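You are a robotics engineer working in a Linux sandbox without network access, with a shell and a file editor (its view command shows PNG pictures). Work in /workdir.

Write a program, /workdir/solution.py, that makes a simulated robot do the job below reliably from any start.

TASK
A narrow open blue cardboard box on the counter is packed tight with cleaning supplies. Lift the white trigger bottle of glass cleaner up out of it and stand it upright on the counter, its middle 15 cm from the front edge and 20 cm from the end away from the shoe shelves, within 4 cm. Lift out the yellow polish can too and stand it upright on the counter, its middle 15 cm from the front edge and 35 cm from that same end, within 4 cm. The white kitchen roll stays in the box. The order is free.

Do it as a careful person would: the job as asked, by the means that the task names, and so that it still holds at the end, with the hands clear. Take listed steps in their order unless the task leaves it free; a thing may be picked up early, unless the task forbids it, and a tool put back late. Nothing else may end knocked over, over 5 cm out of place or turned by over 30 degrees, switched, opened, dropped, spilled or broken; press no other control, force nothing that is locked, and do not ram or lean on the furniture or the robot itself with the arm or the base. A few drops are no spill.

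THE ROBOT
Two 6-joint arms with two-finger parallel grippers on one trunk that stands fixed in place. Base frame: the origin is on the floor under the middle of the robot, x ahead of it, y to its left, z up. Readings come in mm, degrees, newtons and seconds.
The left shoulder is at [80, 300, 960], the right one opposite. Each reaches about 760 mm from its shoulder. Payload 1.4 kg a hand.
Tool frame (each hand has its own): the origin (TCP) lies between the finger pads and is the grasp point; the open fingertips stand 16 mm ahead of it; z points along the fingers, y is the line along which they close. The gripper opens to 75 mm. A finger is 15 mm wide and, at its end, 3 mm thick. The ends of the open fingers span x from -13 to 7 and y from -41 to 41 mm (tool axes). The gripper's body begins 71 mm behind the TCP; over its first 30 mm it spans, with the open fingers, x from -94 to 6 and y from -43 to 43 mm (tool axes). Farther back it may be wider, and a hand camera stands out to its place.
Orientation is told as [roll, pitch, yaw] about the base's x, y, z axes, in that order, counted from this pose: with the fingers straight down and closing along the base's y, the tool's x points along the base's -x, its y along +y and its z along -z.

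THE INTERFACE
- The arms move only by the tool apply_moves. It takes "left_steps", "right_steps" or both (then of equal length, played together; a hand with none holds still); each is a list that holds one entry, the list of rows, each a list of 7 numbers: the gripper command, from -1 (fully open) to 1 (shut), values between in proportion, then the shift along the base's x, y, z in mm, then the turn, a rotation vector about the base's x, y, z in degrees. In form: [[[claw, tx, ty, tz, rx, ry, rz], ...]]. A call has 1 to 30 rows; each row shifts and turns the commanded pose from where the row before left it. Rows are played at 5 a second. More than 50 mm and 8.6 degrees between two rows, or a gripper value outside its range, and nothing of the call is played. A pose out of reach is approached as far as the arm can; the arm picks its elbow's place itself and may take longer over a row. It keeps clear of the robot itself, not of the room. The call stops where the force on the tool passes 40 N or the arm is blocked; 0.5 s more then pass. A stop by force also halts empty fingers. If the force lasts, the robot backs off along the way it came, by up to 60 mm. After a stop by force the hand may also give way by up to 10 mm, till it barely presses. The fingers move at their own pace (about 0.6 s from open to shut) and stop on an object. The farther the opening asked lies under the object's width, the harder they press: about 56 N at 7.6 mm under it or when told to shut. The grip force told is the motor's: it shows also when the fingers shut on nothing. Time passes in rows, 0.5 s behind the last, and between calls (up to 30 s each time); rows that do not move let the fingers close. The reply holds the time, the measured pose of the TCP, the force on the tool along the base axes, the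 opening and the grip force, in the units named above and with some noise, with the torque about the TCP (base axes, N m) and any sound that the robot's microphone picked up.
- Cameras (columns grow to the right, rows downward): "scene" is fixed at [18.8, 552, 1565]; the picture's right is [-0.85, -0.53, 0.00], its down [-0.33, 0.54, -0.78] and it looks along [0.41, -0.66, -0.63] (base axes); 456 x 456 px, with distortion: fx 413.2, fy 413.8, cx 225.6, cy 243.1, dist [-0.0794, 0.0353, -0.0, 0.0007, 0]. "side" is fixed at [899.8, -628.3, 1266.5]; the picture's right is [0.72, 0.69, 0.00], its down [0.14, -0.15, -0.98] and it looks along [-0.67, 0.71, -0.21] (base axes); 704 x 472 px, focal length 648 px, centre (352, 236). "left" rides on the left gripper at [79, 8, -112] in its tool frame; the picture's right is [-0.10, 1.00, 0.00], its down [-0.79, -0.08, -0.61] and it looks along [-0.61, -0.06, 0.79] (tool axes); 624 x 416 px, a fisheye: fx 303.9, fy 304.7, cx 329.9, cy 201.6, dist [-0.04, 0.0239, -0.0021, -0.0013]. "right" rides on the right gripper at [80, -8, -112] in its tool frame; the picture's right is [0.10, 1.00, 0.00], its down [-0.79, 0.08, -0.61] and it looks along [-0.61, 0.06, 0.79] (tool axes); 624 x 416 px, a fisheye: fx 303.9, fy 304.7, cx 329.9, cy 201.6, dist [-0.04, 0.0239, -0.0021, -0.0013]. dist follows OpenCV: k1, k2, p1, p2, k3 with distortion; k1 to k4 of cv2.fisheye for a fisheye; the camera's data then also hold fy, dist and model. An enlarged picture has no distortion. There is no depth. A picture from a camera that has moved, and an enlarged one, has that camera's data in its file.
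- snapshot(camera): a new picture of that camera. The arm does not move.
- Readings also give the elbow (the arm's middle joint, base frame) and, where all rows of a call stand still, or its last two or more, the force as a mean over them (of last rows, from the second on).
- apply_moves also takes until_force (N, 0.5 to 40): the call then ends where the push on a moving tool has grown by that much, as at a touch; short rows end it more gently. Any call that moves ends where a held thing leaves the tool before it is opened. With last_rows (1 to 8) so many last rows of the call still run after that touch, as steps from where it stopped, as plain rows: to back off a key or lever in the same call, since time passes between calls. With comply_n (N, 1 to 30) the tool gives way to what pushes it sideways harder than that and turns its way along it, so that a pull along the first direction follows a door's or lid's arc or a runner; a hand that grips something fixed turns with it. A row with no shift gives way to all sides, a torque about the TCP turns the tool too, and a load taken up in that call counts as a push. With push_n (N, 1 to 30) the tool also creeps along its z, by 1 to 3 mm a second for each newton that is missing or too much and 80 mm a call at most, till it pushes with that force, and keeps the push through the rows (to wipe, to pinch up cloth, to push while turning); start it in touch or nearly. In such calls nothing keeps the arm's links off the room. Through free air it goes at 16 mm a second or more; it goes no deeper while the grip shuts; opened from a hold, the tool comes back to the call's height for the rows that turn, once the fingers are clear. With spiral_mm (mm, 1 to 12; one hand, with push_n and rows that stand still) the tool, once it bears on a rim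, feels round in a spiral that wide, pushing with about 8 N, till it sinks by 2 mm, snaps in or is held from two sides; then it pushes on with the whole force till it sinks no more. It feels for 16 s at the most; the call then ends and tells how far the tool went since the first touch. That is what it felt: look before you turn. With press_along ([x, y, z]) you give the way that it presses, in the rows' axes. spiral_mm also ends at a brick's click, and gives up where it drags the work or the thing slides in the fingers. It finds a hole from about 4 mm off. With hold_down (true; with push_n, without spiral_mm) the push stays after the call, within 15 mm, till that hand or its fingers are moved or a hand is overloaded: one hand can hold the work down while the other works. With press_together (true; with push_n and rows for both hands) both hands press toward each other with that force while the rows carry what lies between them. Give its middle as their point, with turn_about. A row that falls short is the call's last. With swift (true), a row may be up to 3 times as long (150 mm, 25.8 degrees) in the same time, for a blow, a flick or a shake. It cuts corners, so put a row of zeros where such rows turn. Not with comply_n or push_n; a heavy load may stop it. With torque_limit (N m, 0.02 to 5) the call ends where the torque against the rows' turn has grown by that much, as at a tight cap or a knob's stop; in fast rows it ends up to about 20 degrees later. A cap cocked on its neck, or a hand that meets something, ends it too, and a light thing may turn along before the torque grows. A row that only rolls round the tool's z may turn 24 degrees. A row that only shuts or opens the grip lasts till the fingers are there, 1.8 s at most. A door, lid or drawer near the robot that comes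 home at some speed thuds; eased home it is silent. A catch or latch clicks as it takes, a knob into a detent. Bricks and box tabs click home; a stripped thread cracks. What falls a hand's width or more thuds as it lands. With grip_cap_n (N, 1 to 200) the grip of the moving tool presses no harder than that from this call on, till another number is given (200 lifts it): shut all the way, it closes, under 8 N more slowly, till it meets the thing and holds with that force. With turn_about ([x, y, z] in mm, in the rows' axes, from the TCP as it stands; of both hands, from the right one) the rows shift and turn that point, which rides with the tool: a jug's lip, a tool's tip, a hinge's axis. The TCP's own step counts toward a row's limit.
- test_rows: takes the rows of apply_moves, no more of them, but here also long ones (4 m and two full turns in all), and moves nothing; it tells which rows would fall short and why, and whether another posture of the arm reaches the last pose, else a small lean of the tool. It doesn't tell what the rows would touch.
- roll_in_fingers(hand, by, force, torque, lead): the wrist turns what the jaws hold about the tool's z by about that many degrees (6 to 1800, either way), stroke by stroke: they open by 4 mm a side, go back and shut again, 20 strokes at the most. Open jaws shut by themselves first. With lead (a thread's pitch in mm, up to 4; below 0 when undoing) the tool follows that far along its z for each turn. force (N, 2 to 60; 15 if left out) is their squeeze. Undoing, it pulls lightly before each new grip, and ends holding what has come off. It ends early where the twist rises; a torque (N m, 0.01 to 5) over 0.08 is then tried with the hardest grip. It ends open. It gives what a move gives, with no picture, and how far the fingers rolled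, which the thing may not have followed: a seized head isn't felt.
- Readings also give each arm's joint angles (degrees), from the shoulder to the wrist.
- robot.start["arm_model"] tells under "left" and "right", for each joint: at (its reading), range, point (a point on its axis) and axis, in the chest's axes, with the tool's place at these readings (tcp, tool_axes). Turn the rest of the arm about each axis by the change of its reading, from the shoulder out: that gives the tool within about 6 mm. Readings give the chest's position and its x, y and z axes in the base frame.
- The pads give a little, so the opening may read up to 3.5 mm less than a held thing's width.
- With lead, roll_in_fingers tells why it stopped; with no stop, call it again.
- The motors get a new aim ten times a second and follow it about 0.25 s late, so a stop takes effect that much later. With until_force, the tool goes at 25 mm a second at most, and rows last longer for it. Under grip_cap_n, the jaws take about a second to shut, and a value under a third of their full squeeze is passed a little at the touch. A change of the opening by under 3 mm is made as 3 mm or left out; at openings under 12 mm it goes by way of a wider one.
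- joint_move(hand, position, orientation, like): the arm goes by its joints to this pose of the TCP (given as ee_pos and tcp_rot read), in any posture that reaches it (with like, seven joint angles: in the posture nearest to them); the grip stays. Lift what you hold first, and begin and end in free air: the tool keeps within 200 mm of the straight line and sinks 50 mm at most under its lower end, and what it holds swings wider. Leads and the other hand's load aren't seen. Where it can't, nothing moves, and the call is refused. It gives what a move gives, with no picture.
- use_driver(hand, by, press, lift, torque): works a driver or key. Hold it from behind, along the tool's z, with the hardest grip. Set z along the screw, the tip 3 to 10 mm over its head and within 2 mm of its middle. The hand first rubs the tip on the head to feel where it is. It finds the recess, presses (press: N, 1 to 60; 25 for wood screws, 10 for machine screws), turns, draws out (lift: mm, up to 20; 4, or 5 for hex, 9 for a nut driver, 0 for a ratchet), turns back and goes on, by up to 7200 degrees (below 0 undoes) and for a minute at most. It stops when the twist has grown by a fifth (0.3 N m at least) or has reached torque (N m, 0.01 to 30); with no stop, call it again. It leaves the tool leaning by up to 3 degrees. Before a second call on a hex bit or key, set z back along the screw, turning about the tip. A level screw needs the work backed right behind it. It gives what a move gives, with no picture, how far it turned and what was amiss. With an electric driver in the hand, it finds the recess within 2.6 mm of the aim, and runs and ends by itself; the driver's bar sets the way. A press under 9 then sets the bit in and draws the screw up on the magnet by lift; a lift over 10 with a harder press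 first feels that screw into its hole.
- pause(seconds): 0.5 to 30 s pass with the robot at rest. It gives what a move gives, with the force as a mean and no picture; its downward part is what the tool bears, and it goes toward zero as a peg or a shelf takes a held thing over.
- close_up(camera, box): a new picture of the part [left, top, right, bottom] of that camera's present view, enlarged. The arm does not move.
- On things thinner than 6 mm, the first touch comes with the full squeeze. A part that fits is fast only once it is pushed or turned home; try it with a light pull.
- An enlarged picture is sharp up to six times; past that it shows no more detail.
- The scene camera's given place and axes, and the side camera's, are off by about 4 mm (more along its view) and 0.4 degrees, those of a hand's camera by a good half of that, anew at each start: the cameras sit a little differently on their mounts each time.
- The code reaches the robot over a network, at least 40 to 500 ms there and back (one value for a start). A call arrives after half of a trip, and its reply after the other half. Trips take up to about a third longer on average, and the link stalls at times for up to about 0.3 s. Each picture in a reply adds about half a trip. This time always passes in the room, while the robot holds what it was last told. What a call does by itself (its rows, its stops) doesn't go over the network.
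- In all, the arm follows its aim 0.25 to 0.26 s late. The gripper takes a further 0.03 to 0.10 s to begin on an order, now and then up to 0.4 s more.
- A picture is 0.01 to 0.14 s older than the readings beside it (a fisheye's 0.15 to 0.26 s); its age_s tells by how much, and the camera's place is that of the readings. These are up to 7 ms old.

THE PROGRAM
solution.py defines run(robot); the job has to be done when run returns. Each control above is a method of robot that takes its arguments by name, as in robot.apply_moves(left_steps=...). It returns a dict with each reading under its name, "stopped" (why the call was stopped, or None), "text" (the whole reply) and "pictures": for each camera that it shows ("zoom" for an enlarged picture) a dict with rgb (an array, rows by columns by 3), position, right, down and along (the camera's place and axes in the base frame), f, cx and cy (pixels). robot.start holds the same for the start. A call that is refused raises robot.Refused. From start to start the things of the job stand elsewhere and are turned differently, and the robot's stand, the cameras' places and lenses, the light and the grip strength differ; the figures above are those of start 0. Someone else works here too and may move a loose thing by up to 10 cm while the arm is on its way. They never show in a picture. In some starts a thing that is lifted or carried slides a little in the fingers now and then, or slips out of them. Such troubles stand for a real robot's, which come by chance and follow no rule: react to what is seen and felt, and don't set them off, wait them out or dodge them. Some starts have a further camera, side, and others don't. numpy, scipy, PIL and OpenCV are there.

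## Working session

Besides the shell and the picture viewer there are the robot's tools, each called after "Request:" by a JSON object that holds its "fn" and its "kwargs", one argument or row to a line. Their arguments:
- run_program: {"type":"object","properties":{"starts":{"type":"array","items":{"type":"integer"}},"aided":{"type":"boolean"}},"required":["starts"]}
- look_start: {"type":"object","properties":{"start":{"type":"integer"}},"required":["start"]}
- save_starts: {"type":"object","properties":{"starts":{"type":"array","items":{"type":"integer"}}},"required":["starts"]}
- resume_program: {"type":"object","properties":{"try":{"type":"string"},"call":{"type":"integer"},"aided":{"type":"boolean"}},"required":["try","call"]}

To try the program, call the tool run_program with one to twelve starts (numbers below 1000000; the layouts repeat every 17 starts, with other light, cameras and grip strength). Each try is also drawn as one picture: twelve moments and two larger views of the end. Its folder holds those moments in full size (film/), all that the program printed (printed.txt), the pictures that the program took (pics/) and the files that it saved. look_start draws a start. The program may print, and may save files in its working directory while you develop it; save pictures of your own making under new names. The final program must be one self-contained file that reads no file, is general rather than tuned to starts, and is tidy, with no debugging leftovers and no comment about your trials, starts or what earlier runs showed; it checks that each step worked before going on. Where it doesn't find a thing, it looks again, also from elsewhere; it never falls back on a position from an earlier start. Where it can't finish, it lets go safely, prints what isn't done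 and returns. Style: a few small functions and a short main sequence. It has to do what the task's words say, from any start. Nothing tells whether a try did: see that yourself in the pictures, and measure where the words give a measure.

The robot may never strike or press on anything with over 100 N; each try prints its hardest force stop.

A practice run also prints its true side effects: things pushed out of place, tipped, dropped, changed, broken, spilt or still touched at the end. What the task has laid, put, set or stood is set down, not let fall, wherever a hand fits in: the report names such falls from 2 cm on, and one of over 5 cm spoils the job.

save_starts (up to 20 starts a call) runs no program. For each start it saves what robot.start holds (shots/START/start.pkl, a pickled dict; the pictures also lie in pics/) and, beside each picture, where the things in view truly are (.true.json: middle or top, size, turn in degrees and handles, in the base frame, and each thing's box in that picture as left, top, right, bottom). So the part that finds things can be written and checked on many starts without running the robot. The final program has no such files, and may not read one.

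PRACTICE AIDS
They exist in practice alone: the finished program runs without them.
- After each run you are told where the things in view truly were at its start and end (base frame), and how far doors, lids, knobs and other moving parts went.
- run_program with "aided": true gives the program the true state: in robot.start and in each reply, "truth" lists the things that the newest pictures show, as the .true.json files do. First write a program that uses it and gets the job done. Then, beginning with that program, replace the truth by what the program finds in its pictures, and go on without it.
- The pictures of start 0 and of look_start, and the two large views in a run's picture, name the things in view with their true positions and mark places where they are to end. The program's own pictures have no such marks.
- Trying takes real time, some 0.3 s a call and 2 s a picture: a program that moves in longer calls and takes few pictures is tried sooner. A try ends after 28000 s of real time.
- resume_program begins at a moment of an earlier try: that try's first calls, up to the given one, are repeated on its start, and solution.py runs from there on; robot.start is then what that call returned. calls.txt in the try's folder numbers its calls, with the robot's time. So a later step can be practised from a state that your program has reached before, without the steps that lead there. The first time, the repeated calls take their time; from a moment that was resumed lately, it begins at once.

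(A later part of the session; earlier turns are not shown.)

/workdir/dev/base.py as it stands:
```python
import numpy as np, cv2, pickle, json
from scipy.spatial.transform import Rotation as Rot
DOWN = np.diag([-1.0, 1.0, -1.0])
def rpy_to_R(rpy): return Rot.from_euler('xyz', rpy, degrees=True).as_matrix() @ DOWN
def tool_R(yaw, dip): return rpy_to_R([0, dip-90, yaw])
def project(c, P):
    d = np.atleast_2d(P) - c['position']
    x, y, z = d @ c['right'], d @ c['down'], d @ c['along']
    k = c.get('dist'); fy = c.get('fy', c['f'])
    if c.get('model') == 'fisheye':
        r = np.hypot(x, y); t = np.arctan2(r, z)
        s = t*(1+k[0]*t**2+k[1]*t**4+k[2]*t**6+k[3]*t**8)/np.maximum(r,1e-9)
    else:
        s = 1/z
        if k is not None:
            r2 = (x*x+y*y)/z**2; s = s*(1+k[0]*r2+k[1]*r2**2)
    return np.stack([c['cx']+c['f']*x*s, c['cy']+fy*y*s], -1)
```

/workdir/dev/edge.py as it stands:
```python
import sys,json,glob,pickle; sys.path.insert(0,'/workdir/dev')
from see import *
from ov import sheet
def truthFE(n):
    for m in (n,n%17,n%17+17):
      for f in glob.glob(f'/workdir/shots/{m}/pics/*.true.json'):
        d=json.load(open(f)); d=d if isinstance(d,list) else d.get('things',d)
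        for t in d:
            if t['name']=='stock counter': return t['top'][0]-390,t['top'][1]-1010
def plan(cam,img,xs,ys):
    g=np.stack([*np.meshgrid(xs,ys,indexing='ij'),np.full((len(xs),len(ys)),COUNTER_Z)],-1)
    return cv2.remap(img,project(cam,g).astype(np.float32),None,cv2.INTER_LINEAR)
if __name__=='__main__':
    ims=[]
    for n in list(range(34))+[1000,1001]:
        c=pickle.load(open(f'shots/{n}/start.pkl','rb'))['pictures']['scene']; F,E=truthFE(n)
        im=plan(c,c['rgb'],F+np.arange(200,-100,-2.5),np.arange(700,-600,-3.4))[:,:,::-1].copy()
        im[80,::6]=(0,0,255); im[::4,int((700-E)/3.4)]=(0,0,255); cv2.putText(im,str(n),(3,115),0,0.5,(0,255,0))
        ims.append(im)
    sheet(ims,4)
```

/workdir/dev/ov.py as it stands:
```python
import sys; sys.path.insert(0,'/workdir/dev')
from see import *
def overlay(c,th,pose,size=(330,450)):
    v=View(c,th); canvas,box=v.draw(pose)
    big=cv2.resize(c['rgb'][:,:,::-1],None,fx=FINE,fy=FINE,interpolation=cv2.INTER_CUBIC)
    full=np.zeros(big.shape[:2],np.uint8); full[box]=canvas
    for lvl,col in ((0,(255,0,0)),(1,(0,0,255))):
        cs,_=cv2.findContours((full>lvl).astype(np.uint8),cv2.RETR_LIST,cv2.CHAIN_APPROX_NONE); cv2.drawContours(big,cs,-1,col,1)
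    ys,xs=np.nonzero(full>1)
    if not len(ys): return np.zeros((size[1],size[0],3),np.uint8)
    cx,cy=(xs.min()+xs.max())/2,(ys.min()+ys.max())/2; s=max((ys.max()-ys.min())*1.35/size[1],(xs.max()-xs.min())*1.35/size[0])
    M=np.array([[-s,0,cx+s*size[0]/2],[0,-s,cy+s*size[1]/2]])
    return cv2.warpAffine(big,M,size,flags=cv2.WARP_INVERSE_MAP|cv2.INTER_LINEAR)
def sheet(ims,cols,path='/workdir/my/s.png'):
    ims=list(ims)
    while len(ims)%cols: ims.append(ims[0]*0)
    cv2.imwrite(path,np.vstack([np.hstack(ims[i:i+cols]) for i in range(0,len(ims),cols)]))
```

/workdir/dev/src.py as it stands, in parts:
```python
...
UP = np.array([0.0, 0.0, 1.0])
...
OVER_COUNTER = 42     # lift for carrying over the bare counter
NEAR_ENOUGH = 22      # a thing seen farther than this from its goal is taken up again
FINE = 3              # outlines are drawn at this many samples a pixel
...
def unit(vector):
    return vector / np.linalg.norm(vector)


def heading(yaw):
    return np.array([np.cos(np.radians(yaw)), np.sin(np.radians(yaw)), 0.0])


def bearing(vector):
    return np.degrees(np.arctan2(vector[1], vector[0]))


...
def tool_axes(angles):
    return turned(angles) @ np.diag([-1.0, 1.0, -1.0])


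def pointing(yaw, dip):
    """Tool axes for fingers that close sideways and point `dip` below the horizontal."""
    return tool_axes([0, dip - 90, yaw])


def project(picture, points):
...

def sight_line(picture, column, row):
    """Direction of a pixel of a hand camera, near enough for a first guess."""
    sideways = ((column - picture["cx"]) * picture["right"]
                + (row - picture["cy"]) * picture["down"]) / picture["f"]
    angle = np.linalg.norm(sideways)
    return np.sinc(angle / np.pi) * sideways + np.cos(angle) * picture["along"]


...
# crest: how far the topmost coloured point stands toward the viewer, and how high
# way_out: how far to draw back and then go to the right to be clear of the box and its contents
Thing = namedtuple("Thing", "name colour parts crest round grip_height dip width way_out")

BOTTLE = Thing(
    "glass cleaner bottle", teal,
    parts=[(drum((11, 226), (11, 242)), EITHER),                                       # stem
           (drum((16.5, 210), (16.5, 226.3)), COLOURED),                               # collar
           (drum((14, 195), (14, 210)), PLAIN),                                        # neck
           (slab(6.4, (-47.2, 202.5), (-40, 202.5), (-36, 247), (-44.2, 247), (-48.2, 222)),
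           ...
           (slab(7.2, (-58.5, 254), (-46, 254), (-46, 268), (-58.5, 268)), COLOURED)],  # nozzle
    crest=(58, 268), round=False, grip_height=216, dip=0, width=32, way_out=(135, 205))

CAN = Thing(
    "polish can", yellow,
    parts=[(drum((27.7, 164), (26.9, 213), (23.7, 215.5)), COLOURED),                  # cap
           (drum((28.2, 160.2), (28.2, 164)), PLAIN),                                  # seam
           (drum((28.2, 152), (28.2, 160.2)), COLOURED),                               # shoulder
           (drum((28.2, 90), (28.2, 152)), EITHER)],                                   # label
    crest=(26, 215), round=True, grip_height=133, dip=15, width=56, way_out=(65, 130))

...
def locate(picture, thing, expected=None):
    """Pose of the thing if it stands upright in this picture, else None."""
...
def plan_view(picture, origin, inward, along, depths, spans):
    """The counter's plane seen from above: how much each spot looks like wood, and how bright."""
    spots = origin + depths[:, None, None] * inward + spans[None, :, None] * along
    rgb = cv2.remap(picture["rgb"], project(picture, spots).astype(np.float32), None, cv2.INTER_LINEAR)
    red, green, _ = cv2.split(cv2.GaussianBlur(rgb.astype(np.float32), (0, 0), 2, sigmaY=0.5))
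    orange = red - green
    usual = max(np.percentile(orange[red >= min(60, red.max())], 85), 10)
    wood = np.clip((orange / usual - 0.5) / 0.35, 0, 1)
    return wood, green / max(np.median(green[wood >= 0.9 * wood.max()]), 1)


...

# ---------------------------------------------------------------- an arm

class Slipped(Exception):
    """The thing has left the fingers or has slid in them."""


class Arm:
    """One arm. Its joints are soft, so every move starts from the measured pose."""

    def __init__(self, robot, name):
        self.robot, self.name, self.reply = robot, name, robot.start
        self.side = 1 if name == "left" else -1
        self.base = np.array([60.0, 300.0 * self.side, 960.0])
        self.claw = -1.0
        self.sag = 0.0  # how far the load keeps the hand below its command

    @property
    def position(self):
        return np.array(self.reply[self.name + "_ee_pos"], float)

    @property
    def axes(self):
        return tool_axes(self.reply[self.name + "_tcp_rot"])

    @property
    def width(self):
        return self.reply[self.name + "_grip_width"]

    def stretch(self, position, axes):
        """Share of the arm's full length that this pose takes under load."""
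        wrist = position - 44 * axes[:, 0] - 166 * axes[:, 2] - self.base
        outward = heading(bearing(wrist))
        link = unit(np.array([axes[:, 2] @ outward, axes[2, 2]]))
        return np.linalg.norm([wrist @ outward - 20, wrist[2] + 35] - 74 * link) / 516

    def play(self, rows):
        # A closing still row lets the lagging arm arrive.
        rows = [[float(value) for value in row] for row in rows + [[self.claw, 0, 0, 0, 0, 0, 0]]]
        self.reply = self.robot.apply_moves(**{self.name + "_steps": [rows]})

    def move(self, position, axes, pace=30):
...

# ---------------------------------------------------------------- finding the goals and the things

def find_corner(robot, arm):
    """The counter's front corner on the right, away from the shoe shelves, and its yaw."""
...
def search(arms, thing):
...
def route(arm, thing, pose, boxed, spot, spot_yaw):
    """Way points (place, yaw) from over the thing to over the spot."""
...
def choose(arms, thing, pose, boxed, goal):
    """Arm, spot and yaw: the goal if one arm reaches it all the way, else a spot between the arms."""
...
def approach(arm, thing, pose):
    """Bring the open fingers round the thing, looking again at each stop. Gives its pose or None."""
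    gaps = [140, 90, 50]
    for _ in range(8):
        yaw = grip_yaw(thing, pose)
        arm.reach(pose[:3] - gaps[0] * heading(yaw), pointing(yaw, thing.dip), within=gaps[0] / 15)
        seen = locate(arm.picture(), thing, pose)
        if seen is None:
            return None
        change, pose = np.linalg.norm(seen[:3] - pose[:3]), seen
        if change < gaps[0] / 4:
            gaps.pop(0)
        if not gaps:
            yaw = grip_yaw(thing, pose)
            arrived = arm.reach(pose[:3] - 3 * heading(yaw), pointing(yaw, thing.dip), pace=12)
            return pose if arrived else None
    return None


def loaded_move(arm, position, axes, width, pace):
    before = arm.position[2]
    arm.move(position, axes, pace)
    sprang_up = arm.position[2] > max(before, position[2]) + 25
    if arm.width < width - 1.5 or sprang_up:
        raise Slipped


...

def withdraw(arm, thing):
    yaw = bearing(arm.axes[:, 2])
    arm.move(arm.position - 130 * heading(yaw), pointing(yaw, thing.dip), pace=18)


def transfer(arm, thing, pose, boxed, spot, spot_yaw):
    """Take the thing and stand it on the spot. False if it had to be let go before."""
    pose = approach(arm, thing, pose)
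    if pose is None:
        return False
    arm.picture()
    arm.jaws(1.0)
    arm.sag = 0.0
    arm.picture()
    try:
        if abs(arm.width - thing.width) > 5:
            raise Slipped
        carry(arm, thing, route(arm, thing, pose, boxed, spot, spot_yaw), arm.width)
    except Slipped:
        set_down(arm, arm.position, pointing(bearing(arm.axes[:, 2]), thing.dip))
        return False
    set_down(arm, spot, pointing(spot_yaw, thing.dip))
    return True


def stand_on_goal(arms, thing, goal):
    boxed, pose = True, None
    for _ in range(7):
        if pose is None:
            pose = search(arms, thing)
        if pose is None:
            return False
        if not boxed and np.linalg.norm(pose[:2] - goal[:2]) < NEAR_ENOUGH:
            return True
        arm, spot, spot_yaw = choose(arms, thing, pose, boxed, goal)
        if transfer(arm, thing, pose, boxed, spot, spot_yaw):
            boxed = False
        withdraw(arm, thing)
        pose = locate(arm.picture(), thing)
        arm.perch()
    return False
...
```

View /workdir/my/held.png

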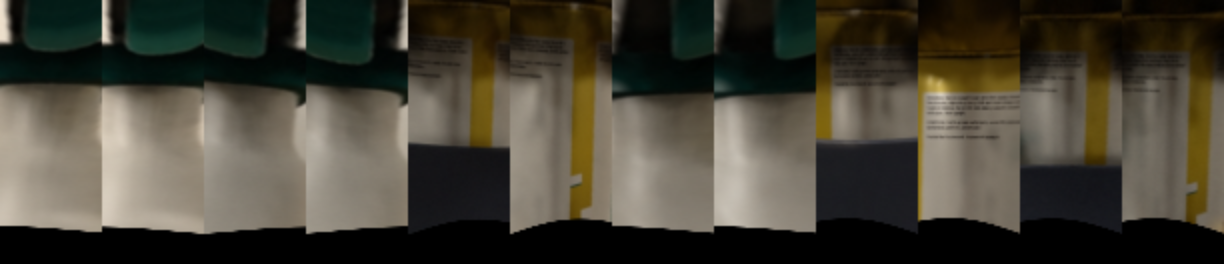

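```bash
cd /workdir; cp dev/src.py dev/src_v1.py; python - <<'EOF'
s=open('dev/src.py').read()
head=s[:s.index('# ---------------------------------------------------------------- an arm')]
head=head.replace('''# way_out: how far to draw back and then go to the right to be clear of the box and its contents
Thing = namedtuple("Thing", "name colour parts crest round grip_height dip width way_out")''','''# slack: how far it may slide in the fingers and still be held well
# way_out: how far to draw back and then go to the right to be clear of the box and its contents
Thing = namedtuple("Thing", "name colour parts crest round grip_height dip width slack way_out")''')
head=head.replace("dip=0, width=32, way_out=(135, 205))","dip=0, width=32, slack=9, way_out=(135, 205))")
head=head.replace("dip=15, width=56, way_out=(65, 130))","dip=15, width=56, slack=16, way_out=(65, 130))")
head=head.replace("NEAR_ENOUGH = 22 ","NEAR_ENOUGH = 25 ")
tail='''# ---------------------------------------------------------------- an arm

class Arm:
    """One arm. Its joints are soft, so every move starts from the measured pose."""

    def __init__(self, robot, name):
        self.robot, self.name, self.reply = robot, name, robot.start
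        self.side = 1 if name == "left" else -1
        self.base = np.array([60.0, 300.0 * self.side, 960.0])
        self.claw = -1.0

    @property
    def position(self):
        return np.array(self.reply[self.name + "_ee_pos"], float)

    @property
    def axes(self):
        return tool_axes(self.reply[self.name + "_tcp_rot"])

    @property
    def width(self):
        return self.reply[self.name + "_grip_width"]

    def stretch(self, position, axes):
        """Share of the arm's full length that this pose takes under load."""
        wrist = position - 44 * axes[:, 0] - 166 * axes[:, 2] - self.base
        outward = heading(bearing(wrist))
        link = unit(np.array([axes[:, 2] @ outward, axes[2, 2]]))
        return np.linalg.norm([wrist @ outward - 20, wrist[2] + 35] - 74 * link) / 516

    def play(self, rows):
        # A closing still row lets the lagging arm arrive.
        rows = [[float(value) for value in row] for row in rows + [[self.claw, 0, 0, 0, 0, 0, 0]]]
        self.reply = self.robot.apply_moves(**{self.name + "_steps": [rows]})

    def move(self, position, axes, pace=30):
        """One straight move of at most `pace` a row."""
        shift = position - self.position
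        turn = Rotation.from_matrix(axes @ self.axes.T).as_rotvec(degrees=True)
        count = int(np.clip(np.ceil(max(np.linalg.norm(shift) / pace, np.linalg.norm(turn) / 6)), 1, 29))
        self.play([[self.claw, *shift / count, *turn / count]] * count)

    def reach(self, position, axes, pace=30, within=3):
        for _ in range(3):
            self.move(position, axes, pace)
            if self.reply["stopped"] or np.linalg.norm(self.position - position) < within:
                break
        return np.linalg.norm(self.position - position) < within + 10

    def command(self, position, axes):
        """Send the joints to this pose, however far a load keeps them from it. False if refused."""
        angles = Rotation.from_matrix(axes @ tool_axes([0, 0, 0]).T).as_euler("xyz", degrees=True)
        try:
            self.reply = self.robot.joint_move(hand=self.name, position=position.tolist(),
                                               orientation=angles.tolist(),
                                               like=self.reply[self.name + "_joint angles"])
        except self.robot.Refused:
            return False
        return True

    def jaws(self, claw):
        ramp = np.linspace(1 - self.width / 37.5, claw, 7)[1:]
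        self.claw = claw
        self.play([[np.clip(value, -1, 1), 0, 0, 0, 0, 0, 0] for value in ramp])

    def picture(self):
        self.reply = self.robot.pause(seconds=0.5)
        return self.robot.snapshot(camera=self.name)["pictures"][self.name]

    def unfold(self):
        """Up from the start pose, which is below the counter's edge."""
        x, y, z = self.position
        self.move(np.array([min(x - 20, 280), y, max(z, 1000)]), pointing(0, 60))

    def perch(self, inward=-20):
        """Drawn in with the camera facing the counter; by default out of the other arm's way."""
        yaw = -self.side * inward
        self.move(self.base + 225 * heading(yaw) + 170 * UP, pointing(yaw, 10))


class Grip:
    """A thing in the shut fingers.

    Its weight bends the arm by up to a hand's width, so it is moved in short hops, with the
    command (`aim`) kept as far beyond the wanted pose as the last hop showed to be needed.
    """

    def __init__(self, arm, thing):
        self.arm, self.thing, self.width = arm, thing, arm.width
        self.aim, self.aim_axes = arm.position, arm.axes
        self.pattern = self.skin()[5:62, 6:-6]

    @property
    def holds(self):
        return self.arm.width > self.thing.width / 2

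    def skin(self):
        """Colourfulness of the thing's near side, unrolled, one row for each mm from the top down."""
        picture = self.arm.picture()
        spots = np.array([[height * UP - self.thing.width / 2 * heading(angle) for angle in range(-50, 51, 2)]
                          for height in range(32, -80, -1)])
        spots = self.arm.position + spots @ pointing(0, self.thing.dip) @ self.arm.axes.T
        rgb = sample(picture, spots)
        return np.ptp(rgb, axis=2) / (rgb.max(2) + 15)

    def slide(self):
        """How far the thing has slid down since it was taken."""
        return cv2.matchTemplate(self.skin(), self.pattern, cv2.TM_CCOEFF_NORMED).max(1).argmax() - 5

    def hop(self, position, yaw):
        """False if the arm couldn't go there or the thing is gone."""
        arm = self.arm
        aim = self.aim + position - arm.position
        aim_axes = pointing(yaw, self.thing.dip) @ arm.axes.T @ self.aim_axes
        for short in (0, 15, 30):
            nearer = aim - short * heading(bearing(aim - arm.base))
            if arm.command(nearer, aim_axes):
                self.aim, self.aim_axes = nearer, aim_axes
                return self.holds and not arm.reply["stopped"]
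        return False

    def lift(self, top, yaw):
        """Straight up, taking the weight gradually. False as soon as the hold gives way."""
        start = self.arm.position[2]
        for _ in range(25):
            height = self.arm.position[2]
            if height > top[2] - 6:
                return True
            step = 16 if height < start + 20 else 25
            if not self.hop(np.array([top[0], top[1], min(height + step, top[2])]), yaw):
                return False
            if self.arm.width < self.width - 2:
                return False
            if self.arm.position[2] > start + 15 and self.slide() > self.thing.slack:
                return False
        return False

    def carry(self, way):
        """Along the way points, as much higher as the thing has slid."""
        for (start, start_yaw), (end, end_yaw) in zip(way, way[1:]):
            hops = int(np.ceil(np.linalg.norm(end - start) / 50))
            for share in np.linspace(0, 1, hops + 1)[1:]:
                place = start + share * (end - start) + np.clip(self.slide(), 0, 40) * UP
                if not self.hop(place, start_yaw + share * (end_yaw - start_yaw)):
                    return False
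        return True

    def set_down(self, spot, yaw):
        """Lower until the weight is off the hand, then let go."""
        for _ in range(30):
            if not self.holds or self.aim[2] - self.arm.position[2] < 6:
                break
            self.hop(np.array([spot[0], spot[1], self.arm.position[2] - 11]), yaw)
        self.arm.jaws(-1.0)


'''
mid=s[s.index('# ---------------------------------------------------------------- finding the goals'):s.index('def loaded_move')]
mid=mid.replace("gaps = [140, 90, 50]","gaps = [140, 95, 65]")
end='''def withdraw(arm, thing):
    yaw = bearing(arm.axes[:, 2])
    arm.move(arm.position - 130 * heading(yaw), pointing(yaw, thing.dip), pace=18)


def transfer(arm, thing, pose, boxed, goal):
    """Take the thing and stand it on the goal, or on the way there. False if it wasn't lifted clear."""
    pose = approach(arm, thing, pose)
    if pose is None:
        return False
    arm.jaws(1.0)
    if abs(arm.width - thing.width) > 5:
        arm.jaws(-1.0)
        return False
    way = route(arm, thing, pose, boxed, *choose([arm], thing, pose, boxed, goal)[1:])
    grip = Grip(arm, thing)
    lifted = grip.lift(*way[0])
    if not lifted:
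        grip.set_down(*way[0])
    elif grip.carry(way):
        grip.set_down(*way[-1])
    else:
        grip.set_down(arm.position, bearing(arm.axes[:, 2]))
    return lifted


def stand_on_goal(arms, thing, goal, boxed):
    """Move the thing until it is seen standing on its goal."""
    pose = None
    for _ in range(9):
        if pose is None:
            pose = search(arms, thing)
        if pose is None:
            return False
        if not boxed and np.linalg.norm(pose[:2] - goal[:2]) < NEAR_ENOUGH:
            return True
        arm = choose(arms, thing, pose, boxed, goal)[0]
        if transfer(arm, thing, pose, boxed, goal):
            boxed = False
        withdraw(arm, thing)
        pose = locate(arm.picture(), thing)
        arm.perch()
    return False


def run(robot):
    left, right = arms = Arm(robot, "left"), Arm(robot, "right")
    for arm in arms:
        arm.unfold()
    left.perch()
    counter = find_corner(robot, right)
    right.perch()
    if counter is None:
        print("Not done: the counter's edges weren't found, so nothing was moved.")
        return
    corner, yaw = counter
    bottle_goal, can_goal = (corner + 150 * heading(yaw) + from_end * heading(yaw + 90) for from_end in (200, 350))
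    if not stand_on_goal(arms, BOTTLE, bottle_goal, boxed=True):
        print("Not done: the bottle doesn't stand in its place, and the can is still in the box.")
    elif not stand_on_goal(arms, CAN, can_goal, boxed=True):
        print("Not done: the can doesn't stand in its place.")
    elif not stand_on_goal(arms[::-1], BOTTLE, bottle_goal, boxed=False):
        print("Not done: the bottle no longer stands in its place.")
'''
head=head.replace('''def sight_line(''','''def sample(picture, spots):
    """The picture's colours at a grid of places in the room."""
    pixels = project(picture, spots).astype(np.float32)
    return cv2.remap(picture["rgb"], pixels, None, cv2.INTER_LINEAR).astype(np.float32)


def sight_line(''')
head=head.replace('''    rgb = cv2.remap(picture["rgb"], project(picture, spots).astype(np.float32), None, cv2.INTER_LINEAR)
    red, green, _ = cv2.split(cv2.GaussianBlur(rgb.astype(np.float32), (0, 0), 2, sigmaY=0.5))''','''    red, green, _ = cv2.split(cv2.GaussianBlur(sample(picture, spots), (0, 0), 2, sigmaY=0.5))''')
tail=tail.replace("rgb = sample(picture, spots)","rgb = cv2.blur(sample(picture, spots), (2, 2))")
open('dev/src.py','w').write(head+tail+mid+end)
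EOF
cat > dev/wrap.py <<'EOF'


# ---- development wrapper
import pickle, sys, time
LOG = []
class _Spy:
    def __init__(s, robot): s.r = robot; s.start = robot.start; s.Refused = robot.Refused; LOG.append(('start', '', robot.start, None))
    def __getattr__(s, n):
        def call(**kw):
            f = sys._getframe(1); st = []; arm = f.f_locals.get('self')
            while f and f.f_code.co_name != '_run' and len(st) < 8: st.append(f.f_code.co_name); f = f.f_back
            tag = '<'.join(x for x in st if x not in ('play', 'picture', 'move', 'hop', 'command', 'run', 'stand_on_goal', 'g', 'skin', 'slide'))
            try: r = getattr(s.r, n)(**kw)
            except s.Refused as e:
                print('REFUSED', tag, str(e)[:100]); raise
            if n in ('snapshot', 'close_up'):
                LOG.append(('snap ' + tag, kw['camera'], dict(r, reading=getattr(arm, 'reply', None)), None))
            elif n != 'pause':
                LOG.append((tag, arm.name, r, kw))
                if r['stopped']: print('STOP', r['t'], tag, r['stopped'][:70])
            return r
        return call
def _logged(fn):
    def g(*a, **k):
        t = time.process_time(); out = fn(*a, **k)
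        keep = [x.name if hasattr(x, 'name') else x for x in a if not isinstance(x, (dict, tuple, list)) or hasattr(x, 'name')]
        o = (out[0].name, *out[1:]) if fn.__name__ == 'choose' else out
        LOG.append(('fn ' + fn.__name__, '', dict(out=o, args=[x for x in keep if isinstance(x, (str, np.ndarray, bool, float))], cpu=time.process_time() - t), None)); return out
    return g
for _n in ('locate', 'front_edge', 'right_end', 'choose', 'transfer', 'measure'):
    if _n in globals(): globals()[_n] = _logged(globals()[_n])
Grip.slide = _logged(Grip.slide)
_main = run
def _run(robot): _main(_Spy(robot))
def run(robot):
    try: _run(robot)
    finally: pickle.dump(LOG, open('log.pkl', 'wb'))
EOF
cat > dev/rep.py <<'EOF'
import sys,pickle,numpy as np
sys.path.insert(0,'/workdir/dev')
from base import rpy_to_R
from edge import truthFE
np.set_printoptions(suppress=True,linewidth=200)
NM={'glass cleaner bottle':('glass cleaner bottle',216),'polish can':('furniture polish can',133)}
def gp(t,h):
    a=np.radians(t['yaw']); c=np.array(t['centre']); b=h==216
    return np.array([c[0]+3*b*np.cos(a),c[1]+3*b*np.sin(a),t['foot_top_z'][0]+h])
def I(v): return ' '.join('%.0f'%x for x in np.ravel(v))
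def report(run,mode='fn',t0=0,t1=1e9):
    L=pickle.load(open(f'runs/{run}/log.pkl','rb')); F,E=truthFE(int(run.split('start')[1])%17); TR={}; t=0; hand=''; sl=[]
    print('==',run,F,E)
    for i,(tag,h,r,kw) in enumerate(L):
        if r.get('truth'): TR.update({x['name']:x for x in r['truth']})
        if 't' in r and not tag.startswith('snap'): t=r['t']
        if tag.startswith('snap'): hand=h; stag=tag[5:]
        if not t0<=t<=t1: continue
        if tag.startswith('fn'):
            o=r['out']
            if tag=='fn locate':
                n,hh=NM[r['args'][0]]
                print(f' {i} t{t:.0f} {hand[0]} {stag[:8]} {n[:3]}',None if o is None else I(o[:3])+' a '+I(o[3:])+(' err '+I(o[:3]-gp(TR[n],hh)) if n in TR else ''))
            elif tag=='fn front_edge': print(' front',o and (I(o[0][0]-F),float(o[1])))
            elif tag=='fn right_end': print(' end',None if o is None else I(o[:2]-[F,E]))
            elif tag=='fn slide': sl.append(int(o))
            elif tag=='fn transfer': print('  transfer',o,'slides',*sl); sl=[]
            else: print(' ',tag[3:],*( [o[0],I(o[1]),o[2]] if tag=='fn choose' else [o]))
        elif tag.startswith('snap'):
            if mode=='all' or '__init__' in tag:
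                rd=r['reading']; s=''
                for n,hh in NM.values():
                    if n in TR and rd:
                        d=gp(TR[n],hh)-rd[h+'_ee_pos']
                        if np.linalg.norm(d)<90: s+=f' {n[:3]} inhand {I(d)} foot {TR[n]["foot_top_z"][0]:.0f} tilt {TR[n]["tilt"]} w{rd[h+"_grip_width"]}'
                if s: print(f' {i} t{t:.0f} snap',tag[5:10],s)
        elif tag!='start' and (mode=='all' or r['stopped']):
            R=rpy_to_R(r[h+'_tcp_rot']); z=R[:,2]
            c='lag['+I(np.array(kw['position'])-r[h+'_ee_pos']) if 'position' in kw else 'd['+I(np.array(kw[h+'_steps'][0])[:,1:4].sum(0))
            print(f"{i} {t:.1f} {h[0]} {tag[:8]} {c}]",I(r[h+'_ee_pos']),f"y{np.degrees(np.arctan2(z[1],z[0])):.0f} d{-np.degrees(np.arcsin(z[2])):.0f} r{np.degrees(np.arcsin(R[2,1])):.0f} w{r[h+'_grip_width']}",(r['stopped'] or '')[:70])
if __name__=='__main__': report(sys.argv[1],*sys.argv[2:3],*map(float,sys.argv[3:5]))
EOF
python -c "
import sys; sys.path.insert(0,'dev'); import src"; cat dev/src.py dev/wrap.py > solution.py; sed -n '/def truthFE/,/^$/p' dev/edge.py
```

```text
def truthFE(n):
    for m in (n,n%17,n%17+17):
      for f in glob.glob(f'/workdir/shots/{m}/pics/*.true.json'):
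        d=json.load(open(f)); d=d if isinstance(d,list) else d.get('things',d)
        for t in d:
            if t['name']=='stock counter': return t['top'][0]-390,t['top'][1]-1010
def plan(cam,img,xs,ys):
    g=np.stack([*np.meshgrid(xs,ys,indexing='ij'),np.full((len(xs),len(ys)),COUNTER_Z)],-1)
    return cv2.remap(img,project(cam,g).astype(np.float32),None,cv2.INTER_LINEAR)
if __name__=='__main__':
    ims=[]
    for n in list(range(34))+[1000,1001]:
        c=pickle.load(open(f'shots/{n}/start.pkl','rb'))['pictures']['scene']; F,E=truthFE(n)
        im=plan(c,c['rgb'],F+np.arange(200,-100,-2.5),np.arange(700,-600,-3.4))[:,:,::-1].copy()
        im[80,::6]=(0,0,255); im[::4,int((700-E)/3.4)]=(0,0,255); cv2.putText(im,str(n),(3,115),0,0.5,(0,255,0))
        ims.append(im)
    sheet(ims,4)
```

Request:
{"fn": "run_program", "kwargs": {
  "starts": [1,9,12],
  "aided": true
}}

```text
start 1: the program ran to its end; ended at 327 s after 233 calls; force stops 0; side effects: none; picture: runs/020_start1/film.png
truly, at the start (base frame, mm): glass cleaner bottle middle [497.0, 142.0, 1029.0], turned 0.0 degrees; stock counter top [760.0, 510.0, 890.0], turned -90.0 degrees; furniture polish can middle [493.0, 39.0, 991.0], turned 120.0 degrees; kitchen roll middle [500.0, 241.0, 1009.0], turned -90.0 degrees; dune sandal box middle [500.0, 157.0, 937.0], turned 0.0 degrees; glass cleaner bottle trigger middle [461.0, 142.0, 1119.0], turned to -0.0 degrees (shut 0.0, open 20.0); top care unit drawer middle [601.0, -170.0, 761.0], slid to 0.0 (shut 0.0, open 465.0); lid middle [493.0, 39.0, 1084.0], turned 120.0 degrees; shoe gauge middle [695.0, 230.0, 910.0], turned -90.0 degrees; dust cloth middle [705.0, -395.0, 893.0], its own corners [[639.0, -341.0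, 891.0], [638.0, -346.0, 893.0], [641.0, -346.0, 894.0], [645.0, -341.0, 896.0]], 27% lying open; right stock cupboard door middle [409.0, 328.0, 479.0], turned to 0.0 degrees (shut 0.0, open 108.0); second care unit drawer middle [601.0, -170.0, 610.0], slid to 0.0 (shut 0.0, open 465.0); new hold card middle [725.0, -210.0, 890.0], turned -86.0 degrees; crepe suede brush middle [700.0, -105.0, 905.0], turned -6.0 degrees
truly, at the end (base frame, mm): glass cleaner bottle middle [527.0, -294.0, 1025.0], turned 0.0 degrees; stock counter top [760.0, 510.0, 890.0], turned -90.0 degrees; furniture polish can middle [524.0, -143.0, 987.0], turned 119.0 degrees; kitchen roll middle [501.0, 239.0, 1009.0], turned -90.0 degrees; glass cleaner bottle trigger middle [490.0, -294.0, 1115.0], turned to -0.0 degrees (shut 0.0, open 20.0); lid middle [524.0, -143.0, 1080.0], turned 119.0 degrees; dune sandal box middle [501.0, 155.0, 937.0], turned 0.0 degrees
truly, parts that move: glass cleaner bottle trigger turns from 0 (shut) to 20 (open) degrees: -0 at the start, -0 to -0 on the way, -0 at the end; top care unit drawer slides from 0 (shut) to 465 (open) mm: 0 at the start, 0 to 0 on the way, 0 at the end; right stock cupboard door turns from 0 (shut) to 108 (open) degrees: 0 at the start, 0 to 0 on the way, 0 at the end; second care unit drawer slides from 0 (shut) to 465 (open) mm: 0 at the start, 0 to 0 on the way, 0 at the end; parcel scale tare button slides from 0 (shut) to 2 (open) mm: -0 at the start, -0 to -0 on the way, -0 at the end; gauge slider slides from 0 (shut) to 100 (open) mm: -0 at the start, -0 to -0 on the way, -0 at the end; scanner trigger slides from 0 (shut) to 5 (open) mm: -0 at the start, -0 to -0 on the way, -0 at the end; printer power switch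 turns from -12 (shut) to 12 (open) degrees: 12 at the start, 12 to 12 on the way, 12 at the end

start 9: the program ran to its end; ended at 272 s after 260 calls; force stops 0; side effects: none; picture: runs/020_start9/film.png
truly, at the start (base frame, mm): glass cleaner bottle middle [438.0, 185.0, 1029.0], turned 0.0 degrees; stock counter top [760.0, 610.0, 890.0], turned -90.0 degrees; furniture polish can middle [428.0, 98.0, 991.0], turned 112.0 degrees; kitchen roll middle [440.0, 284.0, 1009.0], turned -90.0 degrees; glass cleaner bottle trigger middle [401.0, 185.0, 1119.0], turned to -0.0 degrees (shut 0.0, open 20.0); dune sandal box middle [440.0, 200.0, 937.0], turned 0.0 degrees; dust cloth middle [705.0, -295.0, 893.0], its own corners [[639.0, -241.0, 891.0], [638.0, -246.0, 893.0], [641.0, -246.0, 894.0], [645.0, -241.0, 896.0]], 27% lying open; top care unit drawer middle [601.0, -70.0, 761.0], slid to 0.0 (shut 0.0, open 465.0); lid middle [428.0, 98.0, 1084.0], turned 112.0 degrees
truly, at the end (base frame, mm): glass cleaner bottle middle [509.0, -185.0, 1025.0], turned -2.0 degrees; stock counter top [760.0, 610.0, 890.0], turned -90.0 degrees; furniture polish can middle [532.0, -29.0, 987.0], turned 117.0 degrees; kitchen roll middle [440.0, 284.0, 1009.0], turned -90.0 degrees; glass cleaner bottle trigger middle [472.0, -184.0, 1115.0], turned to -0.0 degrees (shut 0.0, open 20.0); dune sandal box middle [440.0, 200.0, 937.0], turned 0.0 degrees; lid middle [532.0, -29.0, 1080.0], turned 117.0 degrees
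truly, parts that move: glass cleaner bottle trigger turns from 0 (shut) to 20 (open) degrees: -0 at the start, -0 to -0 on the way, -0 at the end; top care unit drawer slides from 0 (shut) to 465 (open) mm: 0 at the start, 0 to 0 on the way, 0 at the end; parcel scale tare button slides from 0 (shut) to 2 (open) mm: -0 at the start, -0 to -0 on the way, -0 at the end; gauge slider slides from 0 (shut) to 100 (open) mm: -0 at the start, -0 to -0 on the way, -0 at the end

start 12: the program ran to its end; ended at 332 s after 329 calls; force stops 0; side effects: none; picture: runs/020_start12/film.png
truly, at the start (base frame, mm): glass cleaner bottle middle [598.0, 257.0, 1029.0], turned 0.0 degrees; stock counter top [860.0, 560.0, 890.0], turned -90.0 degrees; furniture polish can middle [625.0, 178.0, 991.0], turned 156.0 degrees; kitchen roll middle [600.0, 356.0, 1009.0], turned -90.0 degrees; dune sandal box middle [600.0, 272.0, 937.0], turned 0.0 degrees; glass cleaner bottle trigger middle [561.0, 257.0, 1119.0], turned to -0.0 degrees (shut 0.0, open 20.0); lid middle [625.0, 178.0, 1084.0], turned 156.0 degrees; top care unit drawer middle [701.0, -120.0, 761.0], slid to 0.0 (shut 0.0, open 465.0); shoe gauge middle [795.0, 280.0, 910.0], turned -90.0 degrees; dust cloth middle [805.0, -345.0, 893.0], its own corners [[739.0, -291.0, 891.0], [738.0, -296.0, 893.0], [741.0, -296.0, 894.0], [745.0, -291.0, 896.0]], 27% lying open; right stock cupboard door middle [509.0, 378.0, 479.0], turned to 0.0 degrees (shut 0.0, open 108.0); second care unit drawer middle [701.0, -120.0, 610.0], slid to 0.0 (shut 0.0, open 465.0)
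truly, at the end (base frame, mm): glass cleaner bottle middle [628.0, -254.0, 1025.0], turned 6.0 degrees; stock counter top [860.0, 560.0, 890.0], turned -90.0 degrees; furniture polish can middle [631.0, -100.0, 987.0], turned 146.0 degrees; kitchen roll middle [601.0, 356.0, 1009.0], turned -89.0 degrees; glass cleaner bottle trigger middle [591.0, -258.0, 1115.0], turned to -0.0 degrees (shut 0.0, open 20.0); dune sandal box middle [601.0, 272.0, 937.0], turned 0.0 degrees
truly, parts that move: glass cleaner bottle trigger turns from 0 (shut) to 20 (open) degrees: -0 at the start, -0 to -0 on the way, -0 at the end; top care unit drawer slides from 0 (shut) to 465 (open) mm: 0 at the start, 0 to 0 on the way, 0 at the end; right stock cupboard door turns from 0 (shut) to 108 (open) degrees: 0 at the start, 0 to 0 on the way, 0 at the end; second care unit drawer slides from 0 (shut) to 465 (open) mm: 0 at the start, 0 to 0 on the way, 0 at the end; parcel scale tare button slides from 0 (shut) to 2 (open) mm: -0 at the start, -0 to -0 on the way, -0 at the end; gauge slider slides from 0 (shut) to 100 (open) mm: -0 at the start, -0 to -0 on the way, -0 at the end; scanner trigger slides from 0 (shut) to 5 (open) mm: -0 at the start, -0 to -0 on the way, -0 at the end; printer power switch turns from -12 (shut) to 12 (open) degrees: 12 at the start, 12 to 12 on the way, 12 at the end
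solution.py:381: UserWarning: Gimbal lock detected. Setting third angle to zero since it is not possible to uniquely determine all angles.
  if not self.hop(np.array([top[0], top[1], min(height + step, top[2])]), yaw):
```

```bash
cd /workdir; for s in 1 9 12; do python dev/rep.py 020_start$s | grep -v choose; done
```

```text
== 020_start1 370.0 -500.0
 front ('-2', 0.5)
 end 2 3
 end 2 5
 14 t22 l search gla 510 131 1099 a 2 2 -3 err 10 -11 -11
 19 t30 l approach gla 512 136 1109 a 1 -2 -2 err 12 -6 -1
 22 t34 l approach gla 512 140 1109 a 1 -3 -1 err 12 -2 -1
 25 t38 l approach gla 513 141 1110 a 1 -2 -1 err 13 -1 -0
 29 t47 snap __ini  gla inhand -9 -0 -1 foot 894 tilt 1 w32.0
  transfer True slides 1 1 0 1 1 1 1 1 1 1 0 0 1 1 0 0 0
 101 t133 l  gla 515 -72 1108 a 1 -1 -0 err 14 -3 2
 106 t143 r approach gla 501 -66 1116 a 3 -3 2 err 0 3 10
 109 t147 r approach gla 501 -68 1116 a 4 -2 1 err 0 1 10
 112 t151 r approach gla 502 -68 1116 a 3 -3 1 err 1 1 10
 116 t160 snap __ini  gla inhand 1 1 -11 foot 890 tilt 0 w32.8
  transfer True slides 1 1 2 1 2 2 1 2
 162 t216 r  gla 529 -291 1118 a 1 -2 1 err -1 3 12
 166 t223 l search fur 489 36 1015 a 0 4 -37 err -4 -3 -12
 171 t232 r approach fur 494 44 1037 a 3 -1 5 err 1 5 10
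 174 t236 r approach fur 492 42 1036 a 3 -1 1 err -1 3 9
 177 t240 r approach fur 493 42 1037 a 3 -1 3 err 0 3 10
 183 t251 snap __ini  fur inhand 2 -2 -12 foot 894 tilt 1 w56.6
  transfer True slides 0 0 0 0 0 0 0 0 0 1 0 0 0
 235 t313 r  fur 516 -139 1030 a 3 1 3 err -8 4 7
 239 t322 r search gla 532 -292 1112 a 2 -0 0 err 2 2 6
== 020_start9 370.0 -400.0
 front ('-6', 0.0)
 end -6 16
 end -6 16
 14 t18 l search gla 433 174 1151 a 5 -6 -2 err -8 -11 41
 19 t24 l approach gla 427 176 1140 a -0 -4 1 err -14 -9 30
 22 t28 l approach gla 427 179 1142 a 0 -5 1 err -14 -6 32
 26 t32 l approach gla 428 178 1142 a 1 -5 0 err -13 -7 32
 30 t38 snap __ini  gla inhand 17 5 -31 foot 894 tilt 0 w32.7
  transfer True slides 2 2 2 1 1 1 2 1 1 47 5 5 5 5 5 50 5 46
 108 t102 l  gla 505 -65 1129 a -1 -2 7 err -16 -8 23
 113 t111 r approach gla 525 -44 1120 a 2 -2 11 err 4 13 14
 116 t114 r approach gla 526 -50 1120 a 2 -2 10 err 5 6 14
 119 t118 r approach gla 525 -52 1119 a 3 -3 9 err 4 5 13
 123 t124 snap __ini  gla inhand -3 -1 -14 foot 890 tilt 1 w31.7
  transfer True slides 0 0 0 0 0 0
 163 t158 r  gla 516 -177 1119 a 3 -2 -1 err 4 8 13
 167 t164 l search fur 419 98 1059 a 7 -0 -35 err -9 0 32
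 172 t171 l approach fur 411 79 1044 a -1 -1 -7 err -17 -19 17
 175 t174 l approach fur 415 84 1048 a -1 -3 -2 err -13 -14 21
 179 t178 l approach fur 416 85 1051 a -1 -4 -2 err -12 -13 24
 183 t185 snap __ini  fur inhand 16 10 -22 foot 894 tilt 1 w56.4
  transfer False slides 31
 194 t195 l  fur 412 73 1045 a -1 -1 -5 err -19 -19 18
 199 t203 l approach fur 417 72 1043 a -2 -2 -2 err -14 -20 16
 202 t206 l approach fur 419 77 1049 a -1 -4 -2 err -12 -15 22
 205 t209 l approach fur 417 79 1050 a -1 -3 -2 err -14 -13 23
 209 t216 snap __ini  fur inhand 17 12 -22 foot 894 tilt 1 w56.1
  transfer True slides 0 3 3 3 3 3 3 6 6 6 7 6 6 6
 264 t260 l  fur 500 -46 1040 a -1 4 -5 err -32 -17 17
 268 t268 r search gla 521 -168 1117 a 0 1 1 err 9 18 11
== 020_start12 470.0 -450.0
 front ('-4', 0.0)
 end -4 -6
 end -4 4
 14 t19 l search gla 615 251 1092 a -0 3 -1 err 14 -6 -18
 19 t25 l approach gla 609 254 1105 a -0 -2 -1 err 8 -3 -5
 22 t28 l approach gla 608 257 1104 a -0 -2 -1 err 7 -0 -6
 25 t31 l approach gla 610 257 1107 a -1 -2 -0 err 9 0 -3
 31 t40 snap __ini  gla inhand -6 -2 3 foot 894 tilt 0 w32.0
  transfer True slides 0 0 0 0 0 0 1 0 0 0 0 0 0 0 0 0
 103 t97 l  gla 579 -8 1102 a -1 2 0 err 9 -3 -4
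 108 t106 r approach gla 567 -6 1113 a 2 -2 2 err -3 -1 7
 111 t109 r approach gla 568 -8 1112 a 2 -1 1 err -2 -3 6
 114 t112 r approach gla 569 -8 1113 a 3 -3 1 err -1 -3 7
 118 t118 snap __ini  gla inhand 5 1 -7 foot 890 tilt 1 w33.5
  transfer True slides 4 6 5 5 5 5 5
 163 t156 r  gla 629 -255 1114 a 1 -2 -6 err -0 -2 8
 167 t162 l search fur 621 174 1009 a 1 4 -13 err -5 -4 -18
 172 t169 l approach fur 633 175 1023 a -1 -1 -13 err 7 -3 -4
 175 t172 l approach fur 628 179 1021 a -1 0 -1 err 2 1 -6
 178 t174 l approach fur 628 179 1022 a -1 0 -4 err 2 1 -5
 182 t180 snap __ini  fur inhand -0 -2 4 foot 894 tilt 0 w56.2
  transfer True slides 0 0 4 3 3 3 3 3 3 3 4 3 3
 235 t223 l  fur 566 -4 1013 a -1 5 -3 err -10 -0 -10
 240 t232 r approach fur 562 -6 1027 a 2 2 4 err -14 -2 4
 243 t235 r approach fur 563 -7 1026 a 3 2 4 err -13 -3 3
 246 t238 r approach fur 564 -7 1026 a 2 1 4 err -12 -3 3
 250 t244 snap __ini  fur inhand 15 -1 -5 foot 890 tilt 0 w56.3
  transfer True slides 10 10 10 10 10 44 44
 281 t270 r  fur 614 -100 1027 a 3 4 3 err -17 -0 4
 285 t276 r search gla 641 -259 1109 a 0 1 -6 err 12 -7 3
 290 t283 r approach gla 630 -254 1115 a 2 -1 -6 err 1 -2 9
 293 t286 r approach gla 628 -256 1113 a 2 -2 -6 err -1 -4 7
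 296 t289 r approach gla 628 -256 1113 a 2 -2 -7 err -1 -4 7
 301 t296 snap __ini  gla inhand 3 1 -8 foot 890 tilt 0 w32.8
  transfer True slides 3 4 4 4
 339 t328 r  gla 629 -257 1113 a 2 -1 6 err -2 -3 7
```

View /workdir/runs/020_start12/film.png

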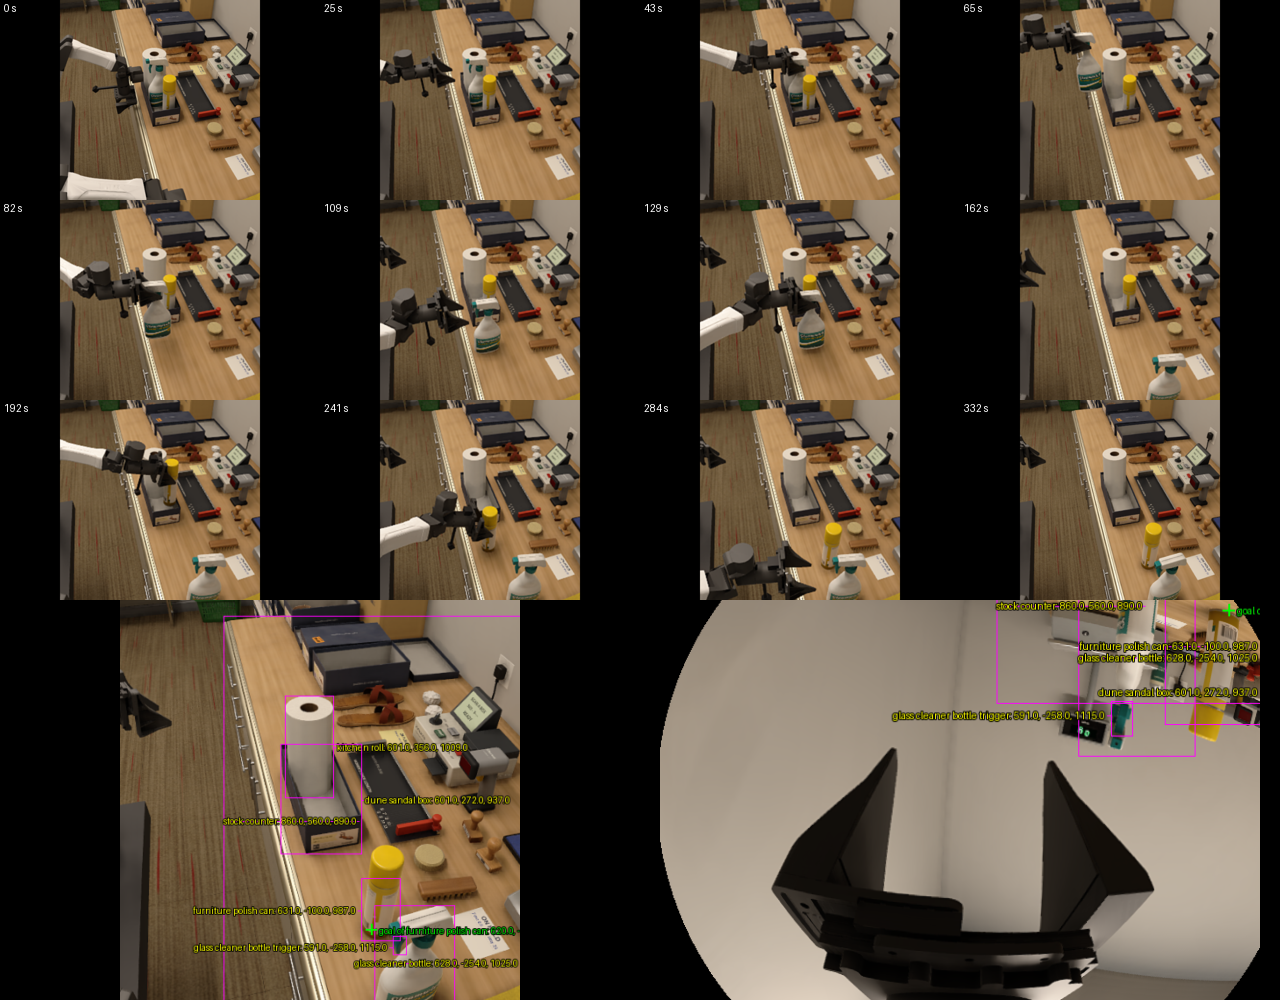

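```bash
cd /workdir; cat > dev/held.py <<'EOF'
import sys,pickle,time; sys.path.insert(0,'/workdir/dev')
from src import *
from rep import gp,NM,I
def skin(picture,P,A,thing):
    spots = np.array([[height * UP - thing.width / 2 * heading(angle) for angle in range(-50, 51, 2)] for height in range(32, -80, -1)])
    rgb = cv2.blur(sample(picture, P + spots @ pointing(0, thing.dip) @ A.T),(2,2))
    return np.ptp(rgb,axis=2)/(rgb.max(2)+15), rgb
def episodes(run):
    L=pickle.load(open(f'runs/{run}/log.pkl','rb')); th=None; E=[]
    for i,(tag,h,r,kw) in enumerate(L):
        if tag=='fn locate': th=BOTTLE if 'bottle' in r['args'][0] else CAN
        if tag.startswith('snap') and any(k in tag[:14] for k in('carry','lift','__init__')):
            rd=r['reading']; P=np.array(rd[h+'_ee_pos']); n,hh=NM[th.name]; tr=[x for x in r.get('truth',[]) if x['name']==n]
            s,rgb=skin(r['pictures'][h],P,tool_axes(rd[h+'_tcp_rot']),th)
            if '__init__' in tag: E.append((th,[]))
            E[-1][1].append((i,s,rgb,gp(tr[0],hh)-P if tr else None,rd[h+'_grip_width']))
    return E
if __name__=='__main__':
  ims=[]
  for run in sys.argv[1:]:
    for th,E in episodes(run):
        ref=E[0]; out=[]; bad=[]
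        for e in E[1:]:
            m=cv2.matchTemplate(e[1],ref[1][5:62,6:-6],cv2.TM_CCOEFF_NORMED).max(1); k=m.argmax()-5
            out.append('%d(%.2f%s)'%(k,m.max(),'' if e[3] is None or ref[3] is None else ' t%.0f'%(ref[3][2]-e[3][2])))
            if k>9: bad.append(e)
        if bad:
            print(run,th.name[:3],*out)
            for e in (ref,bad[0],bad[-1]): ims.append(np.vstack([np.clip(e[2]*1.3,0,255),np.repeat(e[1][...,None]*255,3,2)]))
  if ims: cv2.imwrite('my/held.png',cv2.resize(np.hstack(ims)[...,::-1].astype(np.uint8),None,fx=2.5,fy=2.5))
EOF
python dev/held.py 020_start1 020_start9 020_start12
```

```text
020_start9 gla 2(0.95 t7) 2(0.96 t8) 2(0.95 t8) 1(0.95 t8) 1(0.96 t6) 1(0.96 t6) 2(0.96 t7) 1(0.87 t6) 1(0.92 t7) 47(0.63 t10) 5(0.66 t7) 5(0.65 t8) 5(0.66 t9) 5(0.60 t10) 5(0.61 t9) 50(0.62 t8) 5(0.61 t7) 46(0.65 t8)
020_start9 pol 31(0.97 t35)
020_start12 pol 10(0.86 t16) 10(0.86 t17) 10(0.86 t18) 10(0.86 t18) 10(0.86 t18) 44(0.66 t68) 44(0.67 t71)
```

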